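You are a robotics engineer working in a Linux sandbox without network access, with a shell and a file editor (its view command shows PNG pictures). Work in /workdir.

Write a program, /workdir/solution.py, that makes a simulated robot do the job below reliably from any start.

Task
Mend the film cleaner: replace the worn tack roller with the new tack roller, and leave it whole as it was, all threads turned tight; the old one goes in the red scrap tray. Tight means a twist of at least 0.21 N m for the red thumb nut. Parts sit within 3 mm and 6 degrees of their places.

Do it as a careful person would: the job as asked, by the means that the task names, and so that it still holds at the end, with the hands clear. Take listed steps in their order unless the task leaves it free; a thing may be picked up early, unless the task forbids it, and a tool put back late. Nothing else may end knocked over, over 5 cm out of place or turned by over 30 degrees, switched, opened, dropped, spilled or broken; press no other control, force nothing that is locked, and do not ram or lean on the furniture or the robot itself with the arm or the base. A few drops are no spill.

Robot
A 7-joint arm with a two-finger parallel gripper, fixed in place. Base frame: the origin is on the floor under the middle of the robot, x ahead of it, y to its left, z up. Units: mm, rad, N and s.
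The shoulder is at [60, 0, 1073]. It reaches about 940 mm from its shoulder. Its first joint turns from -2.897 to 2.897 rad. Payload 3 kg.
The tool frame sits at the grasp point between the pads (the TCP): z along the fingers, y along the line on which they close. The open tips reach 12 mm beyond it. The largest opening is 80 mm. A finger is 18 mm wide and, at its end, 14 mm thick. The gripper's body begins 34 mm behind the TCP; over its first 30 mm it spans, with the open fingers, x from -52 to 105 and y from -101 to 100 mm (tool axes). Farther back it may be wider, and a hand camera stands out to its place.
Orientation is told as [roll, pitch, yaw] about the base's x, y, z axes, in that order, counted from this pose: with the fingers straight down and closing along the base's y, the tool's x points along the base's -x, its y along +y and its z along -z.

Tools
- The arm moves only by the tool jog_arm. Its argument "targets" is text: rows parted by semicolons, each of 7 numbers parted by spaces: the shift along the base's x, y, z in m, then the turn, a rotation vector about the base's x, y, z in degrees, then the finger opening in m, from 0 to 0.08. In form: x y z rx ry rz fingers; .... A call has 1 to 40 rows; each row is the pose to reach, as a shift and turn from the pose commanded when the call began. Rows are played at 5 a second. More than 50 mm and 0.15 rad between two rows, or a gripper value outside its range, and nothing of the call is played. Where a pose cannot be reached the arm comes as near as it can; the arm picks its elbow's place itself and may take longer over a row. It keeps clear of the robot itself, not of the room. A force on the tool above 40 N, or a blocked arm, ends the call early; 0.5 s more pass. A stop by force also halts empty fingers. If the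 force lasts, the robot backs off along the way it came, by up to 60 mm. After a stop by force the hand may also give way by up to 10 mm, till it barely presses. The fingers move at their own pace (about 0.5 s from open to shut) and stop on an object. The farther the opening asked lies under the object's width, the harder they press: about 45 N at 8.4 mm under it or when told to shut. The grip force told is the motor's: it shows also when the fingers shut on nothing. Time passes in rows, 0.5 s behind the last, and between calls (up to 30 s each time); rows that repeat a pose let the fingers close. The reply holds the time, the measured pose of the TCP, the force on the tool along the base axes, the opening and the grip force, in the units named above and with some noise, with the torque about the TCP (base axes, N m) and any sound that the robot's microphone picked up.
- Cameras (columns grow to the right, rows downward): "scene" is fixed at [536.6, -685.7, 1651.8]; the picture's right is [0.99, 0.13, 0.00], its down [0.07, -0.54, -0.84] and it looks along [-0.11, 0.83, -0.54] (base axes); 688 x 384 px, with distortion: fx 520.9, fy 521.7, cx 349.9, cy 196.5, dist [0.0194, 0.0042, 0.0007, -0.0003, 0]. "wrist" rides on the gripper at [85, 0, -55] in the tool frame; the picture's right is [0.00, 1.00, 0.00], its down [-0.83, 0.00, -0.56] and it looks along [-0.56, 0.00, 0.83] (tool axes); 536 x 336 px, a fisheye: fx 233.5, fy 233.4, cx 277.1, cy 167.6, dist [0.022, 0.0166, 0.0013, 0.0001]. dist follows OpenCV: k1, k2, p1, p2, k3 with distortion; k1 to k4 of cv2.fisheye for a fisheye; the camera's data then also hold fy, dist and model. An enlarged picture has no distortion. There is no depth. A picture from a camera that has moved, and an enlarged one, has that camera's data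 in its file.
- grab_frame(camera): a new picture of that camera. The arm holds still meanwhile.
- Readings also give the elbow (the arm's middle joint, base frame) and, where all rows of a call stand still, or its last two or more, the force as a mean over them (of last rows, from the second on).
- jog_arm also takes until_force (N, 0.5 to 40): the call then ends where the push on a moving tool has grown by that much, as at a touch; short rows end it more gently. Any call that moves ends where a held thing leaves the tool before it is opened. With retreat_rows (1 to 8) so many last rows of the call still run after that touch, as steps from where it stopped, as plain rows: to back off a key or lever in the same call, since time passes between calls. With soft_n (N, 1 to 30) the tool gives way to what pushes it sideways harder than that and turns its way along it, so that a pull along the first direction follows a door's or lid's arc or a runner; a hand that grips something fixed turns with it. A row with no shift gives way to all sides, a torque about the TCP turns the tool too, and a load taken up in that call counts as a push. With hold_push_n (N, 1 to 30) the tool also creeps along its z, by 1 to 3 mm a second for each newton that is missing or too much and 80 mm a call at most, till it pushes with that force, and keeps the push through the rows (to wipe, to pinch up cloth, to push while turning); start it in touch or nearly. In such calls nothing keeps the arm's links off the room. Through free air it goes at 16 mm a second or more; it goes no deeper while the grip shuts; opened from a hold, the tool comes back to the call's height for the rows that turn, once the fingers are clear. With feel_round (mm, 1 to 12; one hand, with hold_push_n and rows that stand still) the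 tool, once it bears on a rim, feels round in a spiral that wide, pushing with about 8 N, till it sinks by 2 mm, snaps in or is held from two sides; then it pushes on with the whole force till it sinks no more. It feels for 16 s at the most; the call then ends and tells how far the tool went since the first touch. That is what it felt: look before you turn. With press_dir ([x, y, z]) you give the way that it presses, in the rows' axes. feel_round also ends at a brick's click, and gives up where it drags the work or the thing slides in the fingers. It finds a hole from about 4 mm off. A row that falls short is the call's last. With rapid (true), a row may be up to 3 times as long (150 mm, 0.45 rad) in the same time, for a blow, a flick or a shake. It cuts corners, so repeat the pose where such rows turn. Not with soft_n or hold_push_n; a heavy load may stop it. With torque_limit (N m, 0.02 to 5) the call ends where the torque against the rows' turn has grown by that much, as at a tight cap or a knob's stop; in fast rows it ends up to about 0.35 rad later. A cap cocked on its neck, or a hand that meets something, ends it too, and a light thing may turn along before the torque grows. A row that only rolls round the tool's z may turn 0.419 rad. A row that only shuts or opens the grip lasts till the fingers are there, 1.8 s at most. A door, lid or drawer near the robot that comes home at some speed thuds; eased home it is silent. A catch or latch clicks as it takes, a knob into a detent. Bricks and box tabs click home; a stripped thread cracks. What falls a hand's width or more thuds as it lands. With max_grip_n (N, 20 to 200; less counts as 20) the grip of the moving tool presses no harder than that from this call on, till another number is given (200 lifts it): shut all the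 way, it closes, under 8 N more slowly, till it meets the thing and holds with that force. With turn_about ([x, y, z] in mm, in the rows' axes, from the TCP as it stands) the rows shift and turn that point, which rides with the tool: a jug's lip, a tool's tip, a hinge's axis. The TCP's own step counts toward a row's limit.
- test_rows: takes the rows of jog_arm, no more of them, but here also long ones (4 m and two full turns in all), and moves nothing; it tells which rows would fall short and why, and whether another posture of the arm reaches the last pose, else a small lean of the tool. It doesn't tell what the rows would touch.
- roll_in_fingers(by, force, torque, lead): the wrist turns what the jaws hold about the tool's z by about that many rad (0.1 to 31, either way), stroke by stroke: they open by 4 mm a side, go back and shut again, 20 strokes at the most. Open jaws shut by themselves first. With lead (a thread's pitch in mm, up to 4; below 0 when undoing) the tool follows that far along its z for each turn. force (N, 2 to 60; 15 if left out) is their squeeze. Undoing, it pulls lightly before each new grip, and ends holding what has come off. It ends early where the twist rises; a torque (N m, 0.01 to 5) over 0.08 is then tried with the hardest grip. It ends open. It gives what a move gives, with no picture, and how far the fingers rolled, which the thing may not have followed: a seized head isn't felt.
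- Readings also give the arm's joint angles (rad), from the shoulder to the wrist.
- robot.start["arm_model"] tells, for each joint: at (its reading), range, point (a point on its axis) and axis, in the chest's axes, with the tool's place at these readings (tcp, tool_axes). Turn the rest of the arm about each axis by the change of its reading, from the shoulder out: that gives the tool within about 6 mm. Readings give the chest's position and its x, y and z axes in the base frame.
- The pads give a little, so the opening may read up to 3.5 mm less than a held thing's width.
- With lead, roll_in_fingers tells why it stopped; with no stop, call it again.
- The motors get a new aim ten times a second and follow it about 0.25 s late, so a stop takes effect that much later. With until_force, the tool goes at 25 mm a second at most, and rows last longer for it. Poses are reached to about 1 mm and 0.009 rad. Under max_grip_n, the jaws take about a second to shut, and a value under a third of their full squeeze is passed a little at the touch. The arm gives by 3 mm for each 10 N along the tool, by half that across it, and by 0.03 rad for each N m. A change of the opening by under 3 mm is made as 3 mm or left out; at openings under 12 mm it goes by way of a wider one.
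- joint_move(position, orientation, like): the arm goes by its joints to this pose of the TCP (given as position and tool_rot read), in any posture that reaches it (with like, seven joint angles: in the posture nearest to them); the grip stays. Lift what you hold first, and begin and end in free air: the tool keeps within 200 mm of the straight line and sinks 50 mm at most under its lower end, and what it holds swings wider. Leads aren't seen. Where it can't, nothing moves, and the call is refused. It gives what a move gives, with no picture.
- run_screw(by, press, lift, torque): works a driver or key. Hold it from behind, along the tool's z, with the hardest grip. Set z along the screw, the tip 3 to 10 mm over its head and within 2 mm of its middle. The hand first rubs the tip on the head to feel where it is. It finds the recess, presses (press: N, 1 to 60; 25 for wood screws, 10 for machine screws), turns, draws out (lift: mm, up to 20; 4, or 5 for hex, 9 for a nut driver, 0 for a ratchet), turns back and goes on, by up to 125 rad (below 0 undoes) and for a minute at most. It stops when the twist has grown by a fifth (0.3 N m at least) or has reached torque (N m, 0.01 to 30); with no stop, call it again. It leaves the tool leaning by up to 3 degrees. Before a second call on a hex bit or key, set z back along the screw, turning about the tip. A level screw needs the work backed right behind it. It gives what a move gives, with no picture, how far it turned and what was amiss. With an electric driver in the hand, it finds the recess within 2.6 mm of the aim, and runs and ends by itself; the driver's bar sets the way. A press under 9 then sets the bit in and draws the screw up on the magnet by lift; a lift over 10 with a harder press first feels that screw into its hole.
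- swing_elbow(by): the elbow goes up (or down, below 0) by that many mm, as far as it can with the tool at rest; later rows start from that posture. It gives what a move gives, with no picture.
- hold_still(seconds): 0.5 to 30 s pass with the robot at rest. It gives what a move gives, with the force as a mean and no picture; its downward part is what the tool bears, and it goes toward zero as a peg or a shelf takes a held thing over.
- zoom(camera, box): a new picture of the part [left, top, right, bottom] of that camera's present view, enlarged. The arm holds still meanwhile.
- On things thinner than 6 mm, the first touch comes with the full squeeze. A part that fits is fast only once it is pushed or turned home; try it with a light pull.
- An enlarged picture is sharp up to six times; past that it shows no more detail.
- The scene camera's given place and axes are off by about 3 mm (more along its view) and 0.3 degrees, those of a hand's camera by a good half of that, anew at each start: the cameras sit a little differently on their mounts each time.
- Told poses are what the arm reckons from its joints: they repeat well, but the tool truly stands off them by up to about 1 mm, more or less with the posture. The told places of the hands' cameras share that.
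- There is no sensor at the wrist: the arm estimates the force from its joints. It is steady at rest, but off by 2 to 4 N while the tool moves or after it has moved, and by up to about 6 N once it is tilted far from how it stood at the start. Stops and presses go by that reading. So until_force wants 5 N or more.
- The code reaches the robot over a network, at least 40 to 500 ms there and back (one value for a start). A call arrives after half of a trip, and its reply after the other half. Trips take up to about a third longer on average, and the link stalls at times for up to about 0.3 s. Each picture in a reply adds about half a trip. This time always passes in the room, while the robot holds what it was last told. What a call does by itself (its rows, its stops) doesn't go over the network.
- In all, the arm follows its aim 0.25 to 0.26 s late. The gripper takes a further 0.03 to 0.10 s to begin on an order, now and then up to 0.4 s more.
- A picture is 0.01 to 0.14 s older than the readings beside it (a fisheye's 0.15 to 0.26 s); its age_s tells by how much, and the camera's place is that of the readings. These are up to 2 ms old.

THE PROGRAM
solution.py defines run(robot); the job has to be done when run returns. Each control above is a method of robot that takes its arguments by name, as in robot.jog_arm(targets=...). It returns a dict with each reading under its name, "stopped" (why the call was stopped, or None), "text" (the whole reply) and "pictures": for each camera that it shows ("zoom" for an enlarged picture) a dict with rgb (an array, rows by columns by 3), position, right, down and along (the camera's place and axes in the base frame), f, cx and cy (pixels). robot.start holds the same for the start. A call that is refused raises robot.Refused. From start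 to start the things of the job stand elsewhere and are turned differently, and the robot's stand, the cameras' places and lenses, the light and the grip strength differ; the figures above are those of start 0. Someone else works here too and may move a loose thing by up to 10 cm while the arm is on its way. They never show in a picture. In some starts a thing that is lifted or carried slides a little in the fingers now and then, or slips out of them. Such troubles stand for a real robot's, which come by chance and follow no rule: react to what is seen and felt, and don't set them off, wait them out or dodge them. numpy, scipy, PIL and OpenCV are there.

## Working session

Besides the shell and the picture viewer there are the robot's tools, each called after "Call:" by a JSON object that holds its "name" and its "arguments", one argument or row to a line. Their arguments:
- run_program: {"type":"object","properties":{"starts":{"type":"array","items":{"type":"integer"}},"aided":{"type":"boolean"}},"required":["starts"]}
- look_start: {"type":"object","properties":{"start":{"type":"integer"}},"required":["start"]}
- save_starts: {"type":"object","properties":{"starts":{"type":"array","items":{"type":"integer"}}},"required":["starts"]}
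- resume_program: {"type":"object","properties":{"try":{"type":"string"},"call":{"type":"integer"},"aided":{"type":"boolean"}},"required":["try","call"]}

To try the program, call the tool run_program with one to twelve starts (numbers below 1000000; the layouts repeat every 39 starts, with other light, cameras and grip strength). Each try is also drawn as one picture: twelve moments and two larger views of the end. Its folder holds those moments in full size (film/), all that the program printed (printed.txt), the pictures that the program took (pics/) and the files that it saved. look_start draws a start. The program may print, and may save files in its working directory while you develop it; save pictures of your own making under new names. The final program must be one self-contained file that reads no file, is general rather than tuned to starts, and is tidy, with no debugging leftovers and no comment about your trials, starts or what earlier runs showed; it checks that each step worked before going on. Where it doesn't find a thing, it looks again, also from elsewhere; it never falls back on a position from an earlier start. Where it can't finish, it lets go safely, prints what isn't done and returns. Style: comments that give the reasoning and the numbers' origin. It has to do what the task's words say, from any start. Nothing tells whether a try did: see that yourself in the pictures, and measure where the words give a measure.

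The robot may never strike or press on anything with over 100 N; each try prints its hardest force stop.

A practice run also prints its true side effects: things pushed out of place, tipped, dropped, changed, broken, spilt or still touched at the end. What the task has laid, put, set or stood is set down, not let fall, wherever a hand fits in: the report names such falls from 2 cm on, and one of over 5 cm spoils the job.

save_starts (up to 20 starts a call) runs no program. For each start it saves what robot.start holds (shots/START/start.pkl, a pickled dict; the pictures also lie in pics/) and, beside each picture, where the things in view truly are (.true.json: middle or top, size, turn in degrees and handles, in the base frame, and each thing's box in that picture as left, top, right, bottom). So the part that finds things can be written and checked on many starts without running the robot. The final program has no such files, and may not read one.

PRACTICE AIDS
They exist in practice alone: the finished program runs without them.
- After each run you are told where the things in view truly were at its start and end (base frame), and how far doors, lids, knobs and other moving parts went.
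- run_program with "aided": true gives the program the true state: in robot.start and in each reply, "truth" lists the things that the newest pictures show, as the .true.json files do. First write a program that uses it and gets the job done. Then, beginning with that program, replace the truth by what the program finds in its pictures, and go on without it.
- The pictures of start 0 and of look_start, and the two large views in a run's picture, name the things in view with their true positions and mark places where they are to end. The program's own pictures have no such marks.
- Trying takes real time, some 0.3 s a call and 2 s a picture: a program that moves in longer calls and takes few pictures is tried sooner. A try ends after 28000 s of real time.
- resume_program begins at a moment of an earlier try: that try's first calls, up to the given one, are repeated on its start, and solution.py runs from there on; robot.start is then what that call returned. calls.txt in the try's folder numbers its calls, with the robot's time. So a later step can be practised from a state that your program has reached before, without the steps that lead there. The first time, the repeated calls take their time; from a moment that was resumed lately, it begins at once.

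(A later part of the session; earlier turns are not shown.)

```bash
cd /workdir && cat src/c_vision.py
```

```text
# ======================================================================================
# Seeing
# ======================================================================================

# The hand camera's told seat on the tool; the program measures how far it is off.
MOUNT = np.array([[0, -0.8269, -0.5624, 85], [1, 0, 0, 0], [0, -0.5624, 0.8269, -55], [0, 0, 0, 1.0]])
# Mixes of red, green and blue that are higher on a part than beside it. They are linear,
# so blur does not shift an edge. Red is weighted to be 0 on the yellow bar.
HUES = {"red": (1, -1.3, 0), "not red": (-1, 1.3, 0), "yellow": (0, 1, -1), "blue": (-1, 0, 1),
        "dark": (-0.5, -0.5, -0.5)}


class View:
    """A picture, its camera's pose, and boxes (pose, low, high) that hide things in it."""

    def __init__(self, picture, pose=None, screens=()):
        self.picture, self.pose, self.screens = picture, pose, list(screens)
        if pose is None:
            self.pose = shift(*picture["position"])
            self.pose[:3, :3] = np.array([picture[name] for name in ("right", "down", "along")]).T
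        # The palest third of a picture is table, walls and robot: that is taken for white.
        rgb = picture["rgb"].astype(np.float32)
        pale = rgb.min(axis=-1)
        self.colour = rgb / (np.median(rgb[pale >= np.percentile(pale, 70)], axis=0) + 1)

    def project(self, points):
        """Pixels of points, by OpenCV's lens models; -1 where they are not in the picture."""
        p = self.picture
        x, y, z = np.moveaxis(moved(inverse(self.pose), points), -1, 0)
        if p["model"] == "fisheye":
            across = np.hypot(x, y) + 1e-9
            angle = np.arctan2(across, z)
            scale = angle * np.polyval([*p["dist"][::-1], 1], angle ** 2) / across
            x, y, good = x * scale, y * scale, angle < 62 * DEG  # farther out it is black
        else:
            x, y = x / np.maximum(z, 1), y / np.maximum(z, 1)
            k1, k2, p1, p2, k3 = p["dist"]
            r2 = np.minimum(x * x + y * y, 2)
            scale, good = np.polyval([k3, k2, k1, 1], r2), (z > 1) & (r2 < 2)
            x, y = (x * scale + 2 * p1 * x * y + p2 * (r2 + 2 * x * x),
                    y * scale + 2 * p2 * x * y + p1 * (r2 + 2 * y * y))
        # cx and cy count from a pixel's corner, OpenCV counts from its middle.
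        pixels = np.stack([p["f"] * x + p["cx"], p["fy"] * y + p["cy"]], axis=-1) - 0.5
        good &= ((pixels >= 0) & (pixels <= np.subtract(self.colour.shape[1::-1], 1))).all(axis=-1)
        return np.where(good[..., None], pixels, -1).astype(np.float32)

    def rays(self, pixels):
        """The directions (base frame) in which pixels look."""
        p = self.picture
        lens = np.array([[p["f"], 0, p["cx"]], [0, p["fy"], p["cy"]], [0, 0, 1]])
        undistort = cv2.fisheye.undistortPoints if p["model"] == "fisheye" else cv2.undistortPoints
        flat = undistort(pixels[:, None] + 0.5, lens, np.array(p["dist"], float))[:, 0]
        return unit(np.c_[flat, np.ones(len(flat))] @ self.pose[:3, :3].T)

    def sample(self, grid):
        """Colours at a grid of points, and which of the points are in plain sight."""
        pixels = self.project(grid)
        seen = pixels[..., 0] >= 0
        for pose, low, high in self.screens:
            back = inverse(pose)
            seen[seen] = ~box_between(moved(back, place(self.pose)), moved(back, grid[seen]), low, high)
        return cv2.remap(self.colour, pixels, None, cv2.INTER_LINEAR), seen

    def behind(self, screens):
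        """The same view with more things in the way."""
        view = copy.copy(self)
        view.screens = self.screens + list(screens)
        return view


def outline(solid, eye, count=72):
    """Points on a solid's outline as seen from the eye, with the ways along it and outward."""
    middle = solid.middle
    rays = unit(solid.corners - eye)
    ahead = unit(rays[np.argmax(solid.corners[:, 0])] + rays[np.argmin(solid.corners[:, 0])] + unit(middle - eye))
    flat = rays @ np.linalg.svd(ahead[None])[2][1:].T / np.maximum(rays @ ahead, 0.02)[:, None]
    ring = solid.corners[ConvexHull(flat, qhull_options="QJ").vertices]
    sides = np.roll(ring, -1, axis=0) - ring
    # Long sides get fewer points than their due, so that a part's short ends have their say.
    lengths = np.linalg.norm(sides, axis=1)
    lengths = np.minimum(lengths, np.sqrt(40 * lengths))
    ends = np.cumsum(lengths)
    at = (np.arange(count) + 0.5) / count * ends[-1]
    i = np.searchsorted(ends, at)
    points = ring[i] + sides[i] * (1 - (ends[i] - at) / lengths[i])[:, None]
    outward = unit(np.cross(sides[i], points - eye))
    outward *= np.sign(np.sum(outward * (points - middle), axis=1))[:, None]
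    return points, unit(sides[i]), outward


def find_edges(view, solids, pose, reach):
    """Looks for each solid's outline up to `reach` mm (3 px at least) beside where it should be.

    Gives for each solid: how many outline points are in sight, those at which an edge was
    found, the normals of the planes through the camera in which these edges lie, and the
    width of a pixel there.
    """
    eye = moved(inverse(pose), place(view.pose))
    steps = np.linspace(-1, 1, 41)
    found = []
    for solid in solids:
        points, along, outward = outline(solid, eye)
        pixel = np.linalg.norm(points - eye, axis=1) / view.picture["f"]
        span = np.maximum(reach, 3 * pixel)
        lines = points[:, None] + outward[:, None] * np.outer(span, steps)[..., None]
        colour, seen = view.sample(moved(pose, lines))
        clear = seen[:, 12:29].all(axis=1)
        for other in solids:
            if other is not solid and not other.hole:
                clear &= ~box_between(eye, points, *other.cover)
        clear &= clear.mean() > 0.2  # scraps of a mostly hidden outline only catch wrong edges
        # The slope is smoothed over about a pixel and scaled to the height of the step.
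        blur = max(1.0, 16 * np.median(pixel / span))
        slope = ndimage.gaussian_filter1d(colour, blur, axis=1, order=1, mode="nearest") * blur * 2.5
        if solid.hue == "any":
            fall = np.linalg.norm(slope, axis=-1)
        else:
            fall = slope @ HUES[solid.hue] * (1 if solid.hole else -1)
        fall *= ndimage.minimum_filter1d(seen, 2 * int(2 * blur) + 1, axis=1)
        before, here, after = fall[:, :-2], fall[:, 1:-1], fall[:, 2:]
        peaks = here * (here >= np.maximum(before, after)) * (np.minimum(before, after) > 0)
        best = np.arange(len(points)), np.argmax(np.minimum(peaks, 0.3) * np.exp(-steps[1:-1] ** 2), axis=1)
        good = clear & (peaks[best] > 0.035)  # above the grain
        between = (before - after)[best] / np.minimum(before - 2 * here + after, -1e-9)[best] / 2
        offset = span * (steps[1:-1][best[1]] + between / 20)
        normals = unit(np.cross(along, points + outward * offset[:, None] - eye))
        normals = normals @ (inverse(view.pose) @ pose)[:3, :3].T
        found.append((clear.sum(), points[good], normals[good], pixel[good]))
    return found


def fit(views, solids, pose, spread, reaches=(8, 4, 2, 1.2), mount_spread=(0,) * 6):
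    """Moves a part's pose until its outline lies on the edges in the pictures.

    `spread` tells how far each of the six freedoms (the part's axes) may be off; with
    `mount_spread` the camera's seat on the hand is fitted too. Gives the pose, the share of
    the outline that was found (for the worst solid), and the correction to the seat.
    """
    spread = np.r_[spread, mount_spread]
    free = spread > 0

    def state(values):
        step = np.zeros(12)
        step[free] = values * spread[free]
        return pose @ nudge(step[:6]), nudge(step[6:])

    def misses(values, edges):
        """Distances from the edges, in units of their noise: 0.2 mm and a third of a pixel."""
        part, fix = state(values)
        to_cameras = [inverse(view.pose @ fix) @ part for view in views]
        return [[np.sum(moved(to_camera, points) * normals, axis=1) / np.hypot(0.2, 0.35 * pixel)
                 for _, points, normals, pixel in found] for to_camera, found in zip(to_cameras, edges)]

    def residuals(values, edges, scale):
        """Far misses count less (Cauchy). Neighbouring points err alike, so the spread counts thrice."""
        miss = np.concatenate([*itertools.chain(*misses(values, edges))]) / scale
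        return np.r_[np.sign(miss) * scale * np.sqrt(np.log1p(miss ** 2)), np.sqrt(3) * values]

    values = np.zeros(free.sum())
    for reach in reaches:
        part, fix = state(values)
        edges = []
        for view in map(copy.copy, views):
            view.pose = view.pose @ fix
            edges.append(find_edges(view, solids, part, reach))
        values = least_squares(residuals, values, args=(edges, reach), method="lm", max_nfev=150).x
    hits = np.sum([[np.sum(np.abs(miss) < 3) for miss in row] for row in misses(values, edges)], axis=0)
    tried = np.sum([[entry[0] for entry in found] for found in edges], axis=0)
    shares = [hit / n for hit, n, solid in zip(hits, tried, solids) if n and not solid.hole]
    part, fix = state(values)
    return part, min(shares, default=0.0), fix


def ramp(value, none, full):
    return np.clip((value - none) / (full - none), 0, 1)


def colour_maps(colour):
    """How much each pixel is of each colour, from 0 to 1. Shares of the sum are proof against shade."""
    r, g, b = np.moveaxis(colour, -1, 0)
    total = r + g + b + 0.1
    maps = {"red": ramp((r - np.maximum(g, b)) / total, 0.12, 0.22),
            "yellow": ramp((np.minimum(r, g) - b) / total, 0.14, 0.22),
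            "blue": ramp((b - r) / total, 0.2, 0.32)}
    plain = 1 - np.maximum.reduce(list(maps.values()))
    light = colour.mean(axis=-1)
    maps["dark"], maps["white"] = plain * ramp(light, 0.8, 0.55), plain * ramp(light, 1.1, 1.3)
    maps["dull"] = plain - maps["white"]
    return maps


def find_machine(view, shoulder):
    """The machine's pose from one picture, or None.

    Each yellow patch is tried as the bar, whose length gives its distance. The bars drawn on
    the instruction card are small, so they come out far beyond the arm's reach.
    """
    yellow = (colour_maps(view.colour)["yellow"] > 0.5).astype(np.uint8)
    _, labels, stats, _ = cv2.connectedComponentsWithStats(yellow)
    best, best_share = None, 0.5
    for label in 1 + np.argsort(-stats[1:, cv2.CC_STAT_AREA])[:8]:
        rays = view.rays(np.argwhere(labels == label)[:, ::-1])
        if len(rays) < 40 or rays[:, 2].max() > -0.1:
            continue
        flat = rays / -rays[:, 2:]
        way = np.linalg.svd(flat - flat.mean(axis=0), full_matrices=False)[2][0]
        first, last = np.percentile(flat @ way, (1, 99))
        middle = flat.mean(axis=0) + way * ((first + last) / 2 - flat.mean(axis=0) @ way)
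        middle = place(view.pose) + middle * 250 / (last - first)
        if np.linalg.norm(middle - shoulder) > 1100:
            continue
        way *= np.sign(np.cross(way, middle - shoulder)[2])
        guess = level(middle - UP * BAR_SEAT, np.arctan2(way[1], way[0]))
        pose, share, _ = fit([view], MACHINE_TOP, guess, (60, 60, 60, 0, 0, 0.1), (14, 10, 6, 3, 2))
        if share > best_share:
            best, best_share = pose, share
    return best


CELL = 3.0  # of all maps of the table


def cells(middle, half):
    spans = (np.arange(m - h, m + h, CELL) for m, h in zip(middle, half))
    return np.stack(np.meshgrid(*spans, indexing="ij"), axis=-1)


class TopView:
    """Pictures laid onto a level plane of the machine's frame. The table's colour is made 1."""

    def __init__(self, views, frame, grid, height):
        self.frame, self.grid, self.height = frame, grid, height
        points = moved(frame, np.dstack([grid, np.full(grid.shape[:2], height)]))
        self.colours, weights = [], []
        for view in views:
            colour, seen = view.sample(points)
            # Steep sight counts most: there things hide the least of the table.
            weight = seen * unit(place(view.pose) - points)[..., 2] ** 8
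            # Each picture has its own exposure. Most of the grey under the camera is table.
            grey = (weight > 0.1 * weight.max()) & (np.ptp(colour, axis=-1) < 0.25 * colour.mean(axis=-1))
            self.colours.append(colour / (np.median(colour[grey], axis=0) if grey.any() else 1))
            weights.append(weight)
        self.seen = np.sum(weights, axis=0) > 1e-5
        self.weights = (weights / (np.sum(weights, axis=0) + 1e-12)).astype(np.float32)

    def bare(self):
        """The cells that show the table's own colour, shaded or not, and no edge."""
        votes = 0
        for colour, weight in zip(self.colours, self.weights):
            ratio = np.log(cv2.GaussianBlur(colour, (0, 0), 1) + 0.02)
            light = ratio.mean(axis=-1)
            even = (np.ptp(ratio, axis=-1) < 0.13) & (np.hypot(*np.gradient(light)) < 0.03)
            votes = votes + weight * (even & (light > -0.5) & (light < 0.3))
        # Specks and scratches are smaller than 15 x 15 mm.
        spots, _ = ndimage.label(votes <= 0.5)
        return (votes > 0.5) | (np.bincount(spots.ravel())[spots] < 25)

    def candidates(self, part, allowed):
        """Poses in the allowed cells at which the part's marks stand out, the best first."""
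        maps = colour_maps(np.einsum("vxy,vxyc->xyc", self.weights, self.colours))
        count = int((np.hypot(*part.half[:2]) + 25) / CELL)
        x, y = np.mgrid[-count:count + 1, -count:count + 1] * CELL
        yaws = [0.0] if part.kind == "nut" else np.arange(0, 180, 5) * DEG
        scores = []
        for yaw in yaws:
            along, across, marks = x * np.cos(yaw) + y * np.sin(yaw), y * np.cos(yaw) - x * np.sin(yaw), []
            for colour, at, length, width in part.marks:
                out = np.maximum(np.abs(along - at) - length, np.abs(across) - width)
                inside, around = out <= 0, (out > 10) & (out < 22) & (colour != "dull")
                kernel = inside / inside.sum() - around / max(around.sum(), 1)
                marks.append(cv2.filter2D(maps[colour] * self.seen, -1, kernel, borderType=cv2.BORDER_CONSTANT))
            scores.append((np.min(marks, axis=0) + np.mean(marks, axis=0)) / 2)
        score, which = np.max(scores, axis=0) * allowed, np.argmax(scores, axis=0)
        for _ in range(4):
            cell = np.unravel_index(np.argmax(score), score.shape)
            if score[cell] < 0.3:
                return
            yield self.frame @ level((*self.grid[cell], self.height), yaws[which[cell]])
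            score[np.linalg.norm(self.grid - self.grid[cell], axis=-1) < 25] = 0
```

```bash
cd /workdir && cat src/d_arm.py src/e_plan.py
```

```text
# ======================================================================================
# The arm
# ======================================================================================


class Mishap(Exception):
    """A step did not work out."""


def hand_boxes(gap):
    """The hand as boxes in the tool frame: the four of the fingers first. From the robot's
    description and from pictures of it."""
    y = gap / 2
    return [((-9, y, -6), (9, y + 15, 12)), ((-9, -y - 15, -6), (9, -y, 12)),
            ((-11, y + 3, -37), (11, y + 26, -9)), ((-11, -y - 26, -37), (11, -y - 3, -9)),
            ((-20, -101, -113), (20, 101, -34)),  # body
            ((-52, -17, -85), (-29, 17, -46)),  # the box on its back
            ((76, -13, -86), (110, 13, -50)),  # camera
            ((-50, -90, -250), (50, 60, -113))]  # flange, wrist and its knob


def surface(boxes, spacing=8.0):
    """Points on the faces of boxes."""
    points = []
    for low, high in boxes:
        spans = (np.linspace(a, b, int(np.ceil((b - a) / spacing)) + 1) for a, b in zip(low, high))
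        grid = np.stack(np.meshgrid(*spans), axis=-1).reshape(-1, 3)
        points.append(grid[box_distance(grid, low, high) > -1e-6])
    return np.vstack(points)


def tool_at(point, yaw, pitch=0.0):
    """The hand above a point, its camera toward `yaw`. A pitch lifts the camera's side."""
    return level(point, yaw + np.pi) @ FINGERS_DOWN @ turn(y=pitch)


class Arm:
    def __init__(self, robot):
        self.robot = robot
        start = robot.start
        self.shoulder = start["chest position"] + np.dot(start["arm_model"]["point"][0], start["chest axes"])
        self.mount = MOUNT
        self.opening = 80.0  # the one asked for
        self.held = None  # the part in the jaws
        self.grasp = None  # its pose in the tool frame
        self.note(start)

    def note(self, reply):
        self.reply = reply
        self.pose = shift(*reply["position"])
        self.pose[:3, :3] = Rotation.from_euler("xyz", reply["tool_rot"]).as_matrix() @ FINGERS_DOWN[:3, :3]
        self.gap = reply["finger_gap"]
        return reply

    def bearing(self, point):
        return np.arctan2(*(point - self.shoulder)[1::-1])

    def split(self, pose):
        """An orientation as the fingers' lean from straight down, the yaw, and the wrist's twist.

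        The last joint turns 164 degrees each way from a yaw 45 degrees left of the arm's
        bearing; the yaw is counted on from there, so no move runs through the joint's end.
        """
        axis = np.cross(UP, -pose[:3, 2])
        lean = unit(axis) * np.arctan2(np.linalg.norm(axis), -pose[2, 2])
        middle = self.bearing(place(pose)) + 45 * DEG
        # With the elbow swung out the hand turns even farther; the joint's reading tells which way.
        as_now = np.allclose(pose[:3, :3], self.pose[:3, :3], atol=0.15)
        about = -45 * DEG - self.reply["joint angles"][6] if as_now else 0.0
        twist = (heading(turn(*-lean) @ pose @ FINGERS_DOWN) - middle - about + np.pi) % (2 * np.pi) - np.pi + about
        return lean, middle + twist, twist

    def reaches(self, pose):
        """By the arm's model the wrist lies 207 mm behind the TCP and 88 mm to the side, and
        212 to 719 mm from the shoulder."""
        flange = place(pose) - 207 * pose[:3, 2] - self.shoulder
        wrist = flange - 88 * unit(flange - pose[:3, 2] * (flange @ pose[:3, 2]))
        return 230 < np.linalg.norm(wrist) < 709

    def twist(self, pose):
        """How far the last joint is from the middle of its range."""
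        return abs(self.split(pose)[2])

    def raise_elbow(self):
        """The arm eases its last joint by swinging the elbow out, and may leave it there."""
        if abs(self.reply["joint angles"][2]) > 0.7 and self.twist(self.pose) < 120 * DEG:
            with contextlib.suppress(self.robot.Refused):
                self.note(self.robot.swing_elbow(by=100))
            self.feel_hold()

    def line(self, start, end, step=30.0):
        """Rows from one pose to another, starting and ending gently."""
        (lean0, yaw0, _), (lean1, yaw1, _) = self.split(start), self.split(end)
        way = place(end) - place(start)
        count = max(np.linalg.norm(way) / step, (np.linalg.norm(lean1 - lean0) + abs(yaw1 - yaw0)) / 0.14)
        count = int(count * np.pi / 2) + 1
        shares = (1 - np.cos(np.pi * np.arange(1, count + 1) / count)) / 2
        return [shift(*(place(start) + way * s)) @ turn(*(lean0 + (lean1 - lean0) * s))
                @ turn(z=yaw0 + (yaw1 - yaw0) * s) @ FINGERS_DOWN for s in shares]

    def play(self, poses, **options):
        """Plays rows, counted from the measured pose. Gives why they were stopped, or None."""
        start = self.pose
        for first in range(0, len(poses), 40):
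            rows = [(*(place(pose) - place(start)) / 1000, *rotvec(pose @ inverse(start)) / DEG, self.opening / 1000)
                    for pose in poses[first:first + 40]]
            targets = "; ".join(" ".join(f"{value:.6f}" for value in row) for row in rows)
            stopped = self.note(self.robot.jog_arm(targets=targets, **options))["stopped"]
            self.feel_hold()
            if stopped:
                return stopped
            start = poses[:first + 40][-1]
        return None

    def feel_hold(self):
        """The pads give up to 3.5 mm; jaws that are closer than that have lost the part."""
        if self.held and self.gap < self.held.width - 5:
            part, self.held = self.held, None
            part.lost_at = self.pose @ self.grasp
            raise Mishap(f"the {part.name} is not in the fingers")

    def go(self, *targets, step=30.0):
        """Straight lines through free air."""
        rows = []
        for target in targets:
            rows += self.line(rows[-1] if rows else self.pose, target, step)
        if self.play(rows):
            raise Mishap("the arm met something on its way")
        if "out of reach" in self.reply["text"] and np.linalg.norm(place(self.pose) - place(targets[-1])) > 8:
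            raise Mishap("the arm does not reach the place")

    def creep(self, way, step, force, sway=(0.0, 0.0), frame=np.eye(4)):
        """Moves in short rows until the push has grown by `force`; tells whether it has.

        With `sway` the hand swings that far along the frame's x and y meanwhile, slowly and
        out of step, so that a part that is a little off comes to its opening by and by.
        """
        count = int(np.ceil(np.linalg.norm(way) / step)) or 1
        rows = []
        for k in range(1, count + 1):
            swing = np.multiply(sway, np.sin(2 * np.pi * k / np.array([14, 10]))) * min(1, (count - k) / 3)
            rows.append(shift(*(np.multiply(way, k / count) + frame[:3, :2] @ swing)) @ self.pose)
        return self.play(rows, until_force=force) is not None

    def settle(self, target, points=((0, 0, 0),), within=0.3):
        """Trims the pose until points of the tool frame stand over their places.

        The joints stick a little and then jump, so only about half of each error is taken.
        """
        for _ in range(10):
            miss = np.linalg.norm((moved(self.pose, points) - moved(target, points))[:, :2], axis=1).max()
            if miss < within:
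                break
            error = inverse(self.pose) @ target
            self.play([self.pose @ nudge(0.55 * np.r_[place(error), rotvec(error)])] * 2)
        if miss > 3:
            raise Mishap("the arm does not come to the place")

    def fingers(self, opening):
        self.opening = min(opening, 80.0)
        self.play([self.pose] * 4)

    def roll(self, **how):
        reply = self.note(self.robot.roll_in_fingers(**how))
        self.opening = min(self.gap, 80.0)
        return reply

    def look(self):
        """A picture from the hand. It is up to 0.26 s old, so the arm first comes to rest.

        The camera's pose is reckoned from the tool's reading: then what is seen is in the
        arm's own coordinates, and the error of the arm's reckoning drops out.
        """
        self.note(self.robot.hold_still(seconds=0.5))
        self.feel_hold()
        picture = self.robot.grab_frame(camera="wrist")["pictures"]["wrist"]
        margin = np.array([4, 0, 2])
        screens = [(self.pose, low - margin, high + margin) for low, high in hand_boxes(self.gap + 1)[:5]]
        return View(picture, self.pose @ self.mount, screens)

    def look_from_afar(self):
        return View(self.robot.grab_frame(camera="scene")["pictures"]["scene"])


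# ======================================================================================
# Planning: where the hand has room, how to grip, where to lay things and how to get there
# ======================================================================================

OPEN_BY = 22.0  # the jaws come down this much wider than the part
LET_GO_BY = 10.0  # and open this much to leave it


def grip(x, z, pitch=0.0, roll=0.0):
    """The tool's pose in a part's frame, its camera toward the part's +x."""
    return turn(x=roll * DEG) @ tool_at((x, 0, z), 0.0, pitch * DEG)


# The grips with which the parts go into the machine; the fingertips stay 2.5 mm over the table.
# Bar: 30 mm off its middle, the camera looks straight down through a hole. Roller: pitched,
# the camera clears post and stud while the roller is in the lower seat, and sees a block.
WORK_GRIPS = {"nut": grip(0, 6), "bar": grip(30, 8.5), "roller": grip(3, 0, 13)}


def grips(part, rolls=(0, -8, 8, -15, 15, -20, 20)):
    """All grips on a part with their costs, the work grip first. The others are for tight or
    far places. Farther than 50 mm from its middle, a roller's weight turns it in the pads."""
    if part.kind == "roller":
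        others = [(20 + abs(x) / 2 + 60 * (abs(x) > 50) + abs(pitch - 13) / 2 + abs(roll),
                   grip(x, min(abs(roll) / 2, 7.5), pitch, roll))
                  for x in (3, -25, 25, -50, 50, -63, 63) for pitch in (13, 0, 25, -12, 36, -24) for roll in rolls]
    else:
        others = [(20 + abs(x) / 2 + abs(pitch), grip(x, WORK_GRIPS[part.kind][2, 3] + abs(pitch) / 10, pitch))
                  for x in ((0, -30, 30) if part.kind == "bar" else (0,)) for pitch in (0, 15, -15, 30)]
    body = surface(hand_boxes(0)[4:7])
    others = [(cost, pose) for cost, pose in others if box_distance(moved(pose, body), -part.half, part.half).min() > 3]
    return [(0.0, WORK_GRIPS[part.kind])] + sorted(others, key=lambda entry: entry[0])


def likenesses(part, pose):
    """The poses that look the same as this one."""
    return [pose @ turn(z=yaw * DEG) for yaw in range(0, 360, 30 if part.kind == "nut" else 180)]


class Bench:
    """A map of the table in the machine's frame."""

    def __init__(self, arm, frame, parts):
        self.arm, self.frame, self.parts = arm, frame, parts
        self.grid = cells((0, 0), (660, 420))
        self.points = np.dstack([self.grid, np.zeros(self.grid.shape[:2])])
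        self.clutter = np.zeros(self.grid.shape[:2])  # heights of what is neither machine nor part
        self.open_table = np.ones(self.grid.shape[:2], bool)

    def machine_screens(self):
        return [(self.frame, low, high) for low, high in MACHINE_BOXES]

    def loose(self, but=None):
        return [part for part in self.parts
                if part.pose is not None and part.seat is None and part not in (but, self.arm.held)]

    def learn(self, views):
        """Whatever is not bare table, machine or a known part is taken for an obstacle."""
        screens = self.machine_screens() + [(part.pose, -part.half - 3, part.half + 3) for part in self.loose()]
        top = TopView([view.behind(screens) for view in views], self.frame, self.grid, 0.0)
        bare = top.bare() & top.seen
        stretches, _ = ndimage.label(ndimage.binary_opening(bare, iterations=3))
        table = stretches == 1 + np.argmax(np.bincount(stretches.ravel(), minlength=2)[1:])
        # The machine stands square to the table; before the front edge there is only floor.
        edge = np.median(np.argmax(table[table.any(axis=1)], axis=1))
        behind_edge = np.arange(bare.shape[1]) >= edge
        self.open_table = table & behind_edge
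        # Fringes narrower than 15 mm are shade. An obstacle's height is not seen: it is taken
        # to rise as steeply as the instruction card does, up to the card's 270 mm.
        other = ndimage.binary_opening(top.seen & ~bare & behind_edge, iterations=2)
        self.clutter = other * np.minimum(270, 15 + 2.5 * CELL * ndimage.distance_transform_edt(other))
        self.clutter[(self.terrain(20, clutter=False) > 0) & (self.clutter < 60)] = 0

    def distance(self, part, pose):
        """Each cell's distance from what a part covers of the table; below 0 under it."""
        flat = moved(inverse(level(place(pose), heading(pose))) @ self.frame, self.points)[..., :2]
        return box_distance(flat, -part.half[:2], part.half[:2])

    def terrain(self, margin, but=None, clutter=True):
        """Heights over the table of everything on it, widened by a margin."""
        heights = self.clutter * clutter
        for low, high in MACHINE_BOXES:
            heights = np.maximum(heights, high[2] * (box_distance(self.grid, low[:2], high[:2]) <= 0))
        for part in self.loose(but):
            distance = self.distance(part, part.pose)
            top = moved(inverse(self.frame) @ part.pose, surface([(-part.half, part.half)], 300))[:, 2].max()
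            # The tray's walls take up its outer 4 mm; its floor lies 26 mm under the rim.
            hollow = 26 * (distance < -4) * (part.kind == "tray")
            heights = np.maximum(heights, (top - hollow) * (distance <= 0))
        size = 2 * int(round(margin / CELL)) + 1
        return cv2.dilate(heights, cv2.getStructuringElement(cv2.MORPH_ELLIPSE, (size, size)))

    def lookup(self, values, points):
        """A map's values at points of the machine's frame."""
        index = np.round((points[..., :2] - self.grid[0, 0]) / CELL).astype(int)
        return values[tuple(np.moveaxis(index.clip(0, np.subtract(values.shape, 1)), -1, 0))]

    def headroom(self, terrain, pose, points):
        """How high the worst of a body's points stays over the terrain."""
        points = moved(inverse(self.frame) @ pose, points)
        return (points[:, 2] - self.lookup(terrain, points)).min()

    def room_test(self, part, wider, margin, clutter=True, least=1.0):
        """A test of tool poses at a part: within reach, and with room for the opened hand."""
        arm, terrain, hand = self.arm, self.terrain(margin, part, clutter), surface(hand_boxes(part.width + wider))
        return lambda tool: (arm.reaches(tool) and arm.twist(tool) < 150 * DEG
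                             and self.headroom(terrain, tool, hand) > least)

    def plan_pick(self, part, choice):
        """The cheapest way to grip a part where it lies: its pose, the grip and the opening.

        If there is none, the jaws open less, and then the obstacles that were only guessed
        from the table's colour are left out; the hand comes down feeling its way anyhow.
        """
        for wider, margin, clutter in ((OPEN_BY, 6, True), (LET_GO_BY, 3, True), (LET_GO_BY, 3, False)):
            fits = self.room_test(part, wider, margin, clutter)
            for _, hold in choice:
                poses = [pose for pose in likenesses(part, part.pose) if fits(pose @ hold)]
                if poses:
                    return min(poses, key=lambda pose: self.arm.twist(pose @ hold)), hold, part.width + wider
        raise Mishap(f"the hand has no room at the {part.name}")

    def plan_parking(self, part, hold, next_hold):
        """A bare place near the part where it can be laid with one grip and taken with the next."""
        edge = ndimage.distance_transform_edt(self.open_table) * CELL
        near = np.full(edge.shape, np.inf)
        for other in self.loose(part):
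            near = np.minimum(near, self.distance(other, other.pose))
        # Things lie 30 mm apart at least, for the fingers; more room, also from edges, is better.
        price = np.where((edge < 12) | (near < 30), np.inf, 4 * np.maximum(0, 45 - edge) + 2 * np.maximum(0, 70 - near))
        # Close to the robot the arm is cramped.
        shoulder = moved(inverse(self.frame), self.arm.shoulder)[:2]
        price += 2 * np.maximum(0, 350 - np.linalg.norm(self.grid - shoulder, axis=-1))
        here = moved(inverse(self.frame), place(self.arm.pose))
        spots = self.points[::5, ::5].reshape(-1, 3)
        spots = spots[np.isfinite(self.lookup(price, spots)) & (spots[:, 1] < 60)]
        footprint = surface([(-part.half * (1, 1, 0), part.half * (1, 1, 0))], 12)
        options = []
        for yaw in (0, 180, 90, -90, 45, -45, 135, -135):
            under = spots[:, None] + moved(turn(z=yaw * DEG), footprint)
            costs = self.lookup(price, under).max(axis=1) + np.linalg.norm((spots - here)[:, :2], axis=1) / 3
            costs += 30 * (yaw % 180 != 0) + 60 * max(self.arm.twist(self.frame @ turn(z=yaw * DEG) @ hold), 1)
            options += [(cost, yaw, *spot[:2]) for cost, spot in zip(costs, spots) if cost < np.inf]
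        fits = self.room_test(part, OPEN_BY, 12, least=-3)
        for _, yaw, x, y in sorted(options):
            pose = self.frame @ level((x, y, part.half[2]), yaw * DEG)
            if fits(pose @ hold) and any(fits(same @ next_hold) for same in likenesses(part, pose)):
                return pose
        raise Mishap(f"there is no free place for the {part.name}")

    def plan_scrapping(self, part, tray, holds):
        """A pose for a roller in the tray and the first of the grips that can bring it there.

        Inside, the tray is 220 x 100 mm, with its floor 11 mm under its middle. A roller that
        is rolled a little lands on its blocks' edges and settles when it is let go.
        """
        options = sorted((abs(x) + abs(y) / 3 + 2 * abs(roll), x, y, roll, yaw) for x in (0, -8, 8)
                         for y in (0, -9, 9, -18, 18) for roll in (0, -6, 6, -12, 12, -18, 18) for yaw in (0, 180))
        poses = [tray.pose @ level((x, y, -11 + 18 * (np.cos(roll * DEG) + abs(np.sin(roll * DEG)))), yaw * DEG)
                 @ turn(x=roll * DEG) for _, x, y, roll, yaw in options]
        for clutter in (True, False):
            fits = self.room_test(part, LET_GO_BY, 3, clutter, least=-2)
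            for hold in holds:
                for pose in poses:
                    if fits(pose @ hold):
                        return pose, hold
        raise Mishap("the hand has no room at the tray")

    def route(self, target):
        """Poses that lead to a target in free air: up, across and down.

        It goes across as low as leaves 20 mm of room, so that a part that slips does not fall
        far. Where that is high or out of reach, it goes round by a way nearer to the robot.
        """
        arm, start = self.arm, self.arm.pose
        body = surface(hand_boxes(max(arm.gap, arm.opening)), 12)
        if arm.held:
            body = np.vstack([body, moved(arm.grasp, surface([(-arm.held.half, arm.held.half)], 12))])
        terrain, best = self.terrain(18), None

        def rows(corners):
            return corners[:1] + [row for a, b in zip(corners, corners[1:]) for row in arm.line(a, b, 20)]

        for pull in (0, 100, 200):
            inward = [shift(*(pull * unit((arm.shoulder - place(pose)) * (1, 1, 0)))) @ pose for pose in (start, target)]
            corners = [start, *inward, target] if pull else [start, target]
            height = 20 - min(self.headroom(terrain, row, body) for row in rows([at_height(c, 0) for c in corners]))
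            corners = [at_height(corner, max(height, corner[2, 3])) for corner in corners]
            cost = height + pull / 4 + 1000 * np.mean([not arm.reaches(row) for row in rows(corners)])
            if best is None or cost < best[0]:
                best = cost, corners + [target]
        return best[1]
```

```bash
cd /workdir && sed -n 1,290p src/f_job.py
```

```text
# ======================================================================================
# The job
# ======================================================================================

FOUND = 0.55  # the share of an outline that has to show for a part to count as seen
# The fingers twist a nut up to this: half as much again as the 0.21 N m asked for, because
# the arm's estimate of the torque carries its joints' friction.
TIGHT = 0.33
# Where a part does not go in, it is tried a little to each side (machine's x and y).
ASIDE = ((0, 0), (1, 0), (-1, 0), (0, 1), (0, -1), (2, 0), (-2, 0), (1, 1), (-1, -1), (1, -1), (-1, 1))


class Job:
    def __init__(self, robot):
        self.arm = Arm(robot)
        self.nuts = [thumb_nut("left thumb nut"), thumb_nut("right thumb nut")]
        self.bar = bridge_bar()
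        self.white = roller("white adhesive roll", "white", "any")
        self.worn = roller("worn tack roller", "dull", "any")
        self.new = roller("new tack roller", "blue", "blue")
        self.tray = scrap_tray()
        self.parts = [*self.nuts, self.bar, self.white, self.worn, self.new, self.tray]
        self.frame = self.bench = None
        self.seats = {}

    # ---- Finding things ---------------------------------------------------------------

    def sight_machine(self):
        """Roughly finds the machine. Where the arm hides it, the arm turns aside."""
        arm, start = self.arm, self.arm.pose
        for swing in (0, -25, 20, -50, -75, -100):
            about = shift(*arm.shoulder) @ turn(z=swing * DEG) @ shift(*-arm.shoulder)
            arm.go(about @ start)
            views = [arm.look_from_afar(), arm.look()]
            for view in views:
                pose = find_machine(view, arm.shoulder)
                if pose is not None:
                    # Two cameras far apart tell the distance much better than one.
                    both, share, _ = fit(views, MACHINE_TOP, pose, (40, 40, 40, 0, 0, 0.05), (30, 15, 8, 4))
                    return both if share > FOUND else pose
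        raise Mishap("the machine is not in sight")

    def within_reach(self, pose):
        """The pose, drawn toward the robot or pushed away from it as far as reach and room need."""
        arm, bench = self.arm, self.bench
        inward = unit((arm.shoulder - place(pose)) * (1, 1, 0))
        terrain, hand = bench and bench.terrain(12), surface(hand_boxes(80), 12)
        for pull in sorted(range(-200, 400, 20), key=abs):
            near = shift(*(inward * pull)) @ pose
            if arm.reaches(near) and (bench is None or bench.headroom(terrain, near, hand) > 5):
                return near
        raise Mishap("a place to look from is out of reach")

    def hover(self, part, tool):
        """Goes to where the camera has a lying part in the middle of its picture, turned as `tool`."""
        point = place(at_height(part.pose, self.frame[2, 3] + 175))
        self.travel(self.within_reach(tool_at(point, self.arm.split(tool)[1] - np.pi, 20 * DEG)))

    def overview(self, x, y=-40):
        """From here the camera takes in the table's depth, and the card is well behind the hand."""
        return self.within_reach(self.frame @ tool_at((x, y, 330), -90 * DEG, 15 * DEG))

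    def measure_machine(self):
        """Finds the machine to a few tenths of a mm, and the camera's true seat with it.

        Each nut is seen with the hand turned three ways: an error of the seat turns with the
        hand, the nut does not. Two leaning views tell the seat's height.
        """
        arm, views = self.arm, []
        self.frame = self.sight_machine()
        for x in (0, -260, 260):
            arm.go(self.overview(x))
            views.append(arm.look())
            near = find_machine(views[-1], arm.shoulder) if x == 0 else None
            self.frame, share, _ = fit(views, MACHINE_TOP, self.frame if near is None else near,
                                       (20, 20, 20, 0, 0, 0.05), (20, 10, 5, 3), (0, 0, 0, 0.005, 0.005, 0.005))
        if share < FOUND:
            raise Mishap("the machine is not where it seemed to be")
        close = []
        for x, yaw, pitch in ((STUD, 180, -20), (STUD, 120, 0), (STUD, -135, 0), (STUD, -30, 0),
                              (-STUD, -10, 25), (-STUD, -30, 0), (-STUD, -135, 0), (-STUD, 120, 0)):
            point = moved(self.frame, (x, 0, 190 if pitch else 180))
            arm.go(self.within_reach(tool_at(point, arm.bearing(point) + yaw * DEG, pitch * DEG)))
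            close.append(arm.look())
        self.frame, share, fix = fit(close, MACHINE_TOP, self.frame, (8, 8, 8, 0, 0, 0.03), (8, 6, 4, 2, 1.2, 1.2),
                                     mount_spread=(3, 3, 4, 0.006, 0.006, 0.006))
        if share < FOUND:
            raise Mishap("the machine's top does not look as it should")
        arm.mount = arm.mount @ fix
        for view in views:
            view.pose = view.pose @ fix
        return views

    def prepare(self):
        views = self.measure_machine()
        places = {self.nuts[0]: (-STUD, 0, NUT_SEAT), self.nuts[1]: (STUD, 0, NUT_SEAT), self.bar: (0, 0, BAR_SEAT),
                  self.white: (0, 0, ROLL_SEAT), self.worn: (0, 0, TACK_SEAT)}
        for part, point in places.items():
            part.pose = part.seat = self.seats[part] = self.frame @ shift(*point)
        self.seats[self.new] = self.seats[self.worn]
        self.bench = Bench(self.arm, self.frame, self.parts)
        # Nothing is taken apart before the new roller and the tray have been found.
        for part in (self.tray, self.new):
            if not self.spot(part, views):
                views += self.search(part)
        self.bench.learn(views)

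    def fit_lying(self, part, views, guess):
        """The tray may lean on the machine's foot; all else lies flat. Wide reaches can catch
        the table's edge or a shadow, so narrow ones come first."""
        spread = (10, 10, 3, 0.05, 0.05, 0.1) if part is self.tray else (10, 10, 1, 0, 0, 0.1)
        views = [view.behind(self.bench.machine_screens()) for view in views]
        narrow = fit(views, part.solids, guess, spread, (4, 3, 2, 1.2))[:2]
        if narrow[1] > 0.8:
            return narrow
        return max(narrow, fit(views, part.solids, guess, spread, (9, 6, 4, 2, 1.2))[:2], key=lambda found: found[1])

    def spot(self, part, views, around=None):
        """Looks for a part on the table, within 160 mm of a pose or anywhere. Tells if it is found."""
        bench = self.bench
        grid, allowed = bench.grid, True
        if around is not None:
            middle = place(inverse(self.frame) @ around)[:2]
            grid = cells(middle, [190 + part.half[0]] * 2)
            allowed = np.linalg.norm(grid - middle, axis=-1) < 160
        # Not where other things are: a red key or a corner of the tray may look like a nut.
        taken = bench.clutter > 0
        for other in bench.loose(part):
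            if other.kind == part.kind or (part.kind, other.kind) == ("nut", "tray"):
                taken = taken | (bench.distance(other, other.pose) < 5)
        allowed = allowed & ~bench.lookup(taken, grid)
        top = TopView([view.behind(bench.machine_screens()) for view in views], self.frame, grid, part.half[2])
        for guess in top.candidates(part, allowed):
            pose, share = self.fit_lying(part, views, guess)
            if share > FOUND:
                # Of the poses that look alike, the nearest keeps the part the way round it was.
                was = pose if part.pose is None else part.pose
                part.pose = max(likenesses(part, pose), key=lambda same: same[:3, 0] @ was[:3, 0])
                return True
        return False

    def search(self, part):
        """Looks the table over from one place after another. Gives the pictures."""
        views = []
        for x, y in ((0, -40), (-260, -40), (260, -40), (130, -160), (-130, -160), (-380, 60), (380, 0)):
            self.travel(self.overview(x, y))
            views.append(self.look_past())
            if self.spot(part, views[-1:]):
                return views
        raise Mishap(f"the {part.name} is nowhere to be seen")

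    def find(self, part):
        """Looks for a part that should lie under the hand. Tells if it still lay there."""
        was = part.pose
        if not self.spot(part, [self.arm.look()], was):
            self.search(part)
            return False
        return np.linalg.norm(moved(was, part.half) - moved(part.pose, part.half)) < 12 + 20 * (part.kind == "nut")

    def seated(self, part, seat):
        """Whether the part is down in its seat, to 1.5 mm, and level.

        Heights show best aslant from the front. A roller's blocks are lost in the slots' shade.
        """
        point = place(inverse(self.frame) @ seat)
        self.travel(self.within_reach(self.frame @ tool_at((point[0], -25, max(point[2] + 45, 165)), -90 * DEG)))
        spread = (0.3, 0.3, 5, 0, 0, 0) if part.kind == "nut" else (1, 0.3, 5, 0, 0.05, 0.003)
        pose, share, _ = fit([self.arm.look()], part.solids[:1], seat, spread, (5, 3, 1.5))
        off = inverse(seat) @ pose
        return share > FOUND and abs(off[2, 3]) < 1.5 and tilt(off) < 1 * DEG

    def inspect(self, spread=(2, 0.5, 1.5, 0.02, 0.08, 0.005)):
        """Measures how the held part sits now. Between flat pads it can only slide in their
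        plane and turn about the line on which they close."""
        arm, part = self.arm, self.arm.held
        view = arm.look()
        spread = np.multiply(spread, (1, 1, 1, 0, 0, 0) if part.kind == "nut" else 1)
        best, best_share = None, 0.4
        for angle, slide in ((0, 0), (6, 0), (-6, 0), (0, -6), (0, 6), (14, 0), (-14, 0), (0, -13), (24, 0), (-24, 0)):
            guess = arm.pose @ shift(x=slide) @ turn(y=angle * DEG * (part.kind != "nut")) @ arm.grasp
            pose, share, _ = fit([view], part.solids, guess, spread, (4, 2, 1.2))
            if share > best_share:
                best, best_share = pose, share + 0.05
            if share > 0.7:
                break
        if best is None:
            return False
        seen = inverse(arm.pose) @ best
        arm.grasp = turn(y=rotvec(seen @ inverse(arm.grasp))[1]) @ arm.grasp
        arm.grasp[:3, 3] = place(seen) * (1, 0, 1)
        return True

    # ---- Taking and leaving -----------------------------------------------------------

    def travel(self, target):
        self.arm.raise_elbow()
        self.arm.go(*self.bench.route(target))

    def close_on(self, part, pose):
        """Shuts the jaws, which draw the part into their middle and line it up with the pads."""
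        arm = self.arm
        arm.fingers(0)
        if abs(arm.gap - part.width) > 4:
            arm.fingers(part.width + OPEN_BY)
            raise Mishap(f"the jaws did not close on the {part.name}")
        grasp = inverse(arm.pose) @ pose
        if part.kind != "nut":
            grasp = turn(z=-np.arctan(grasp[1, 0] / grasp[0, 0])) @ grasp
        grasp[1, 3] = 0
        arm.held, arm.grasp, part.seat = part, grasp, None

    def let_go(self):
        """Opens the jaws and draws them off the part."""
        arm, part = self.arm, self.arm.held
        pose = arm.pose @ arm.grasp
        arm.held = None
        arm.fingers(part.width + LET_GO_BY)
        arm.creep(way_off(pose, arm.pose) * 45, 5, 20)

    def pick(self, part, choice):
        """Takes a part from the table. Someone may move it at any time, so it is looked at
        from above and again just before the fingers go down, until both looks agree."""
        arm = self.arm
        for _ in range(6):
            pose, hold, arm.opening = self.bench.plan_pick(part, choice)
            self.hover(part, pose @ hold)
            if not self.find(part):
                continue
            pose, hold, arm.opening = self.bench.plan_pick(part, choice)
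            off = way_off(pose, pose @ hold)
            self.travel(shift(*(off * 45)) @ pose @ hold)
            seen, share = self.fit_lying(part, [arm.look()], pose)
            if share < FOUND or np.linalg.norm(place(seen) - place(pose)) > 5:
                continue
            if part.kind == "nut":
                seen = shift(*(place(seen) - place(pose))) @ pose
            arm.go(shift(*(off * 30)) @ seen @ hold)
            arm.settle(shift(*(off * 30)) @ seen @ hold, within=0.6)
            arm.creep(place(seen @ hold) - place(arm.pose), 2, 10)
            if np.linalg.norm(place(arm.pose) - place(seen @ hold)) > 3.5:
                raise Mishap(f"the fingers met something at the {part.name}")
            part.pose = seen
            self.close_on(part, seen)
            arm.creep(UP * 15, 2.5, 25)
            return
        raise Mishap(f"the {part.name} does not stay in one place")

    def lift_out(self, part):
        """Takes the bar or a roller straight up out of the machine."""
        arm, seat = self.arm, part.seat
        tool = seat @ WORK_GRIPS[part.kind]
        clear = moved(self.frame, (0, 0, STUD_TOP + part.half[2] + 10))[2] - seat[2, 3]
        arm.opening = part.width + 14
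        self.travel(raised(tool, clear + 10))
        arm.go(raised(tool, 32))
        arm.settle(raised(tool, 32), ends(part, inverse(WORK_GRIPS[part.kind])), 0.5)
        arm.creep(UP * (tool[2, 3] - arm.pose[2, 3]), 2, 10)
        if arm.pose[2, 3] > tool[2, 3] + 3:
            raise Mishap(f"the fingers met something at the {part.name}")
        self.close_on(part, seat)
        for force in (15, 30):
            if not arm.creep(UP * (tool[2, 3] + clear - arm.pose[2, 3]), 2, force):
                self.inspect()
                return
        raise Mishap(f"the {part.name} sticks")

    def set_down(self, pose):
        """Lowers the held part from just over a pose until it bears on something, and lets go."""
        arm, part = self.arm, self.arm.held
        tool = pose @ inverse(arm.grasp)
        arm.go(raised(tool, 10), step=12)
        # A second, firmer push tells a touch from the jump in the force estimate at a move's start.
        for force in (7, 13):
            arm.creep(UP * (tool[2, 3] - 8 - arm.pose[2, 3]), 1, force)
            if arm.pose[2, 3] < tool[2, 3] + 2.5:
                break
        if arm.pose[2, 3] > tool[2, 3] + 7:
            raise Mishap(f"something lies where the {part.name} was to go")
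        part.pose = pose
        self.let_go()

    def park(self, part, next_hold=None):
        """Lays the held part on a free place and sees that it lies there."""
        arm = self.arm
        next_hold = WORK_GRIPS[part.kind] if next_hold is None else next_hold
        pose = self.bench.plan_parking(part, inverse(arm.grasp), next_hold)
        self.travel(raised(pose, 25) @ inverse(arm.grasp))
        self.inspect()
        self.set_down(pose)
        self.hover(part, arm.pose)
```

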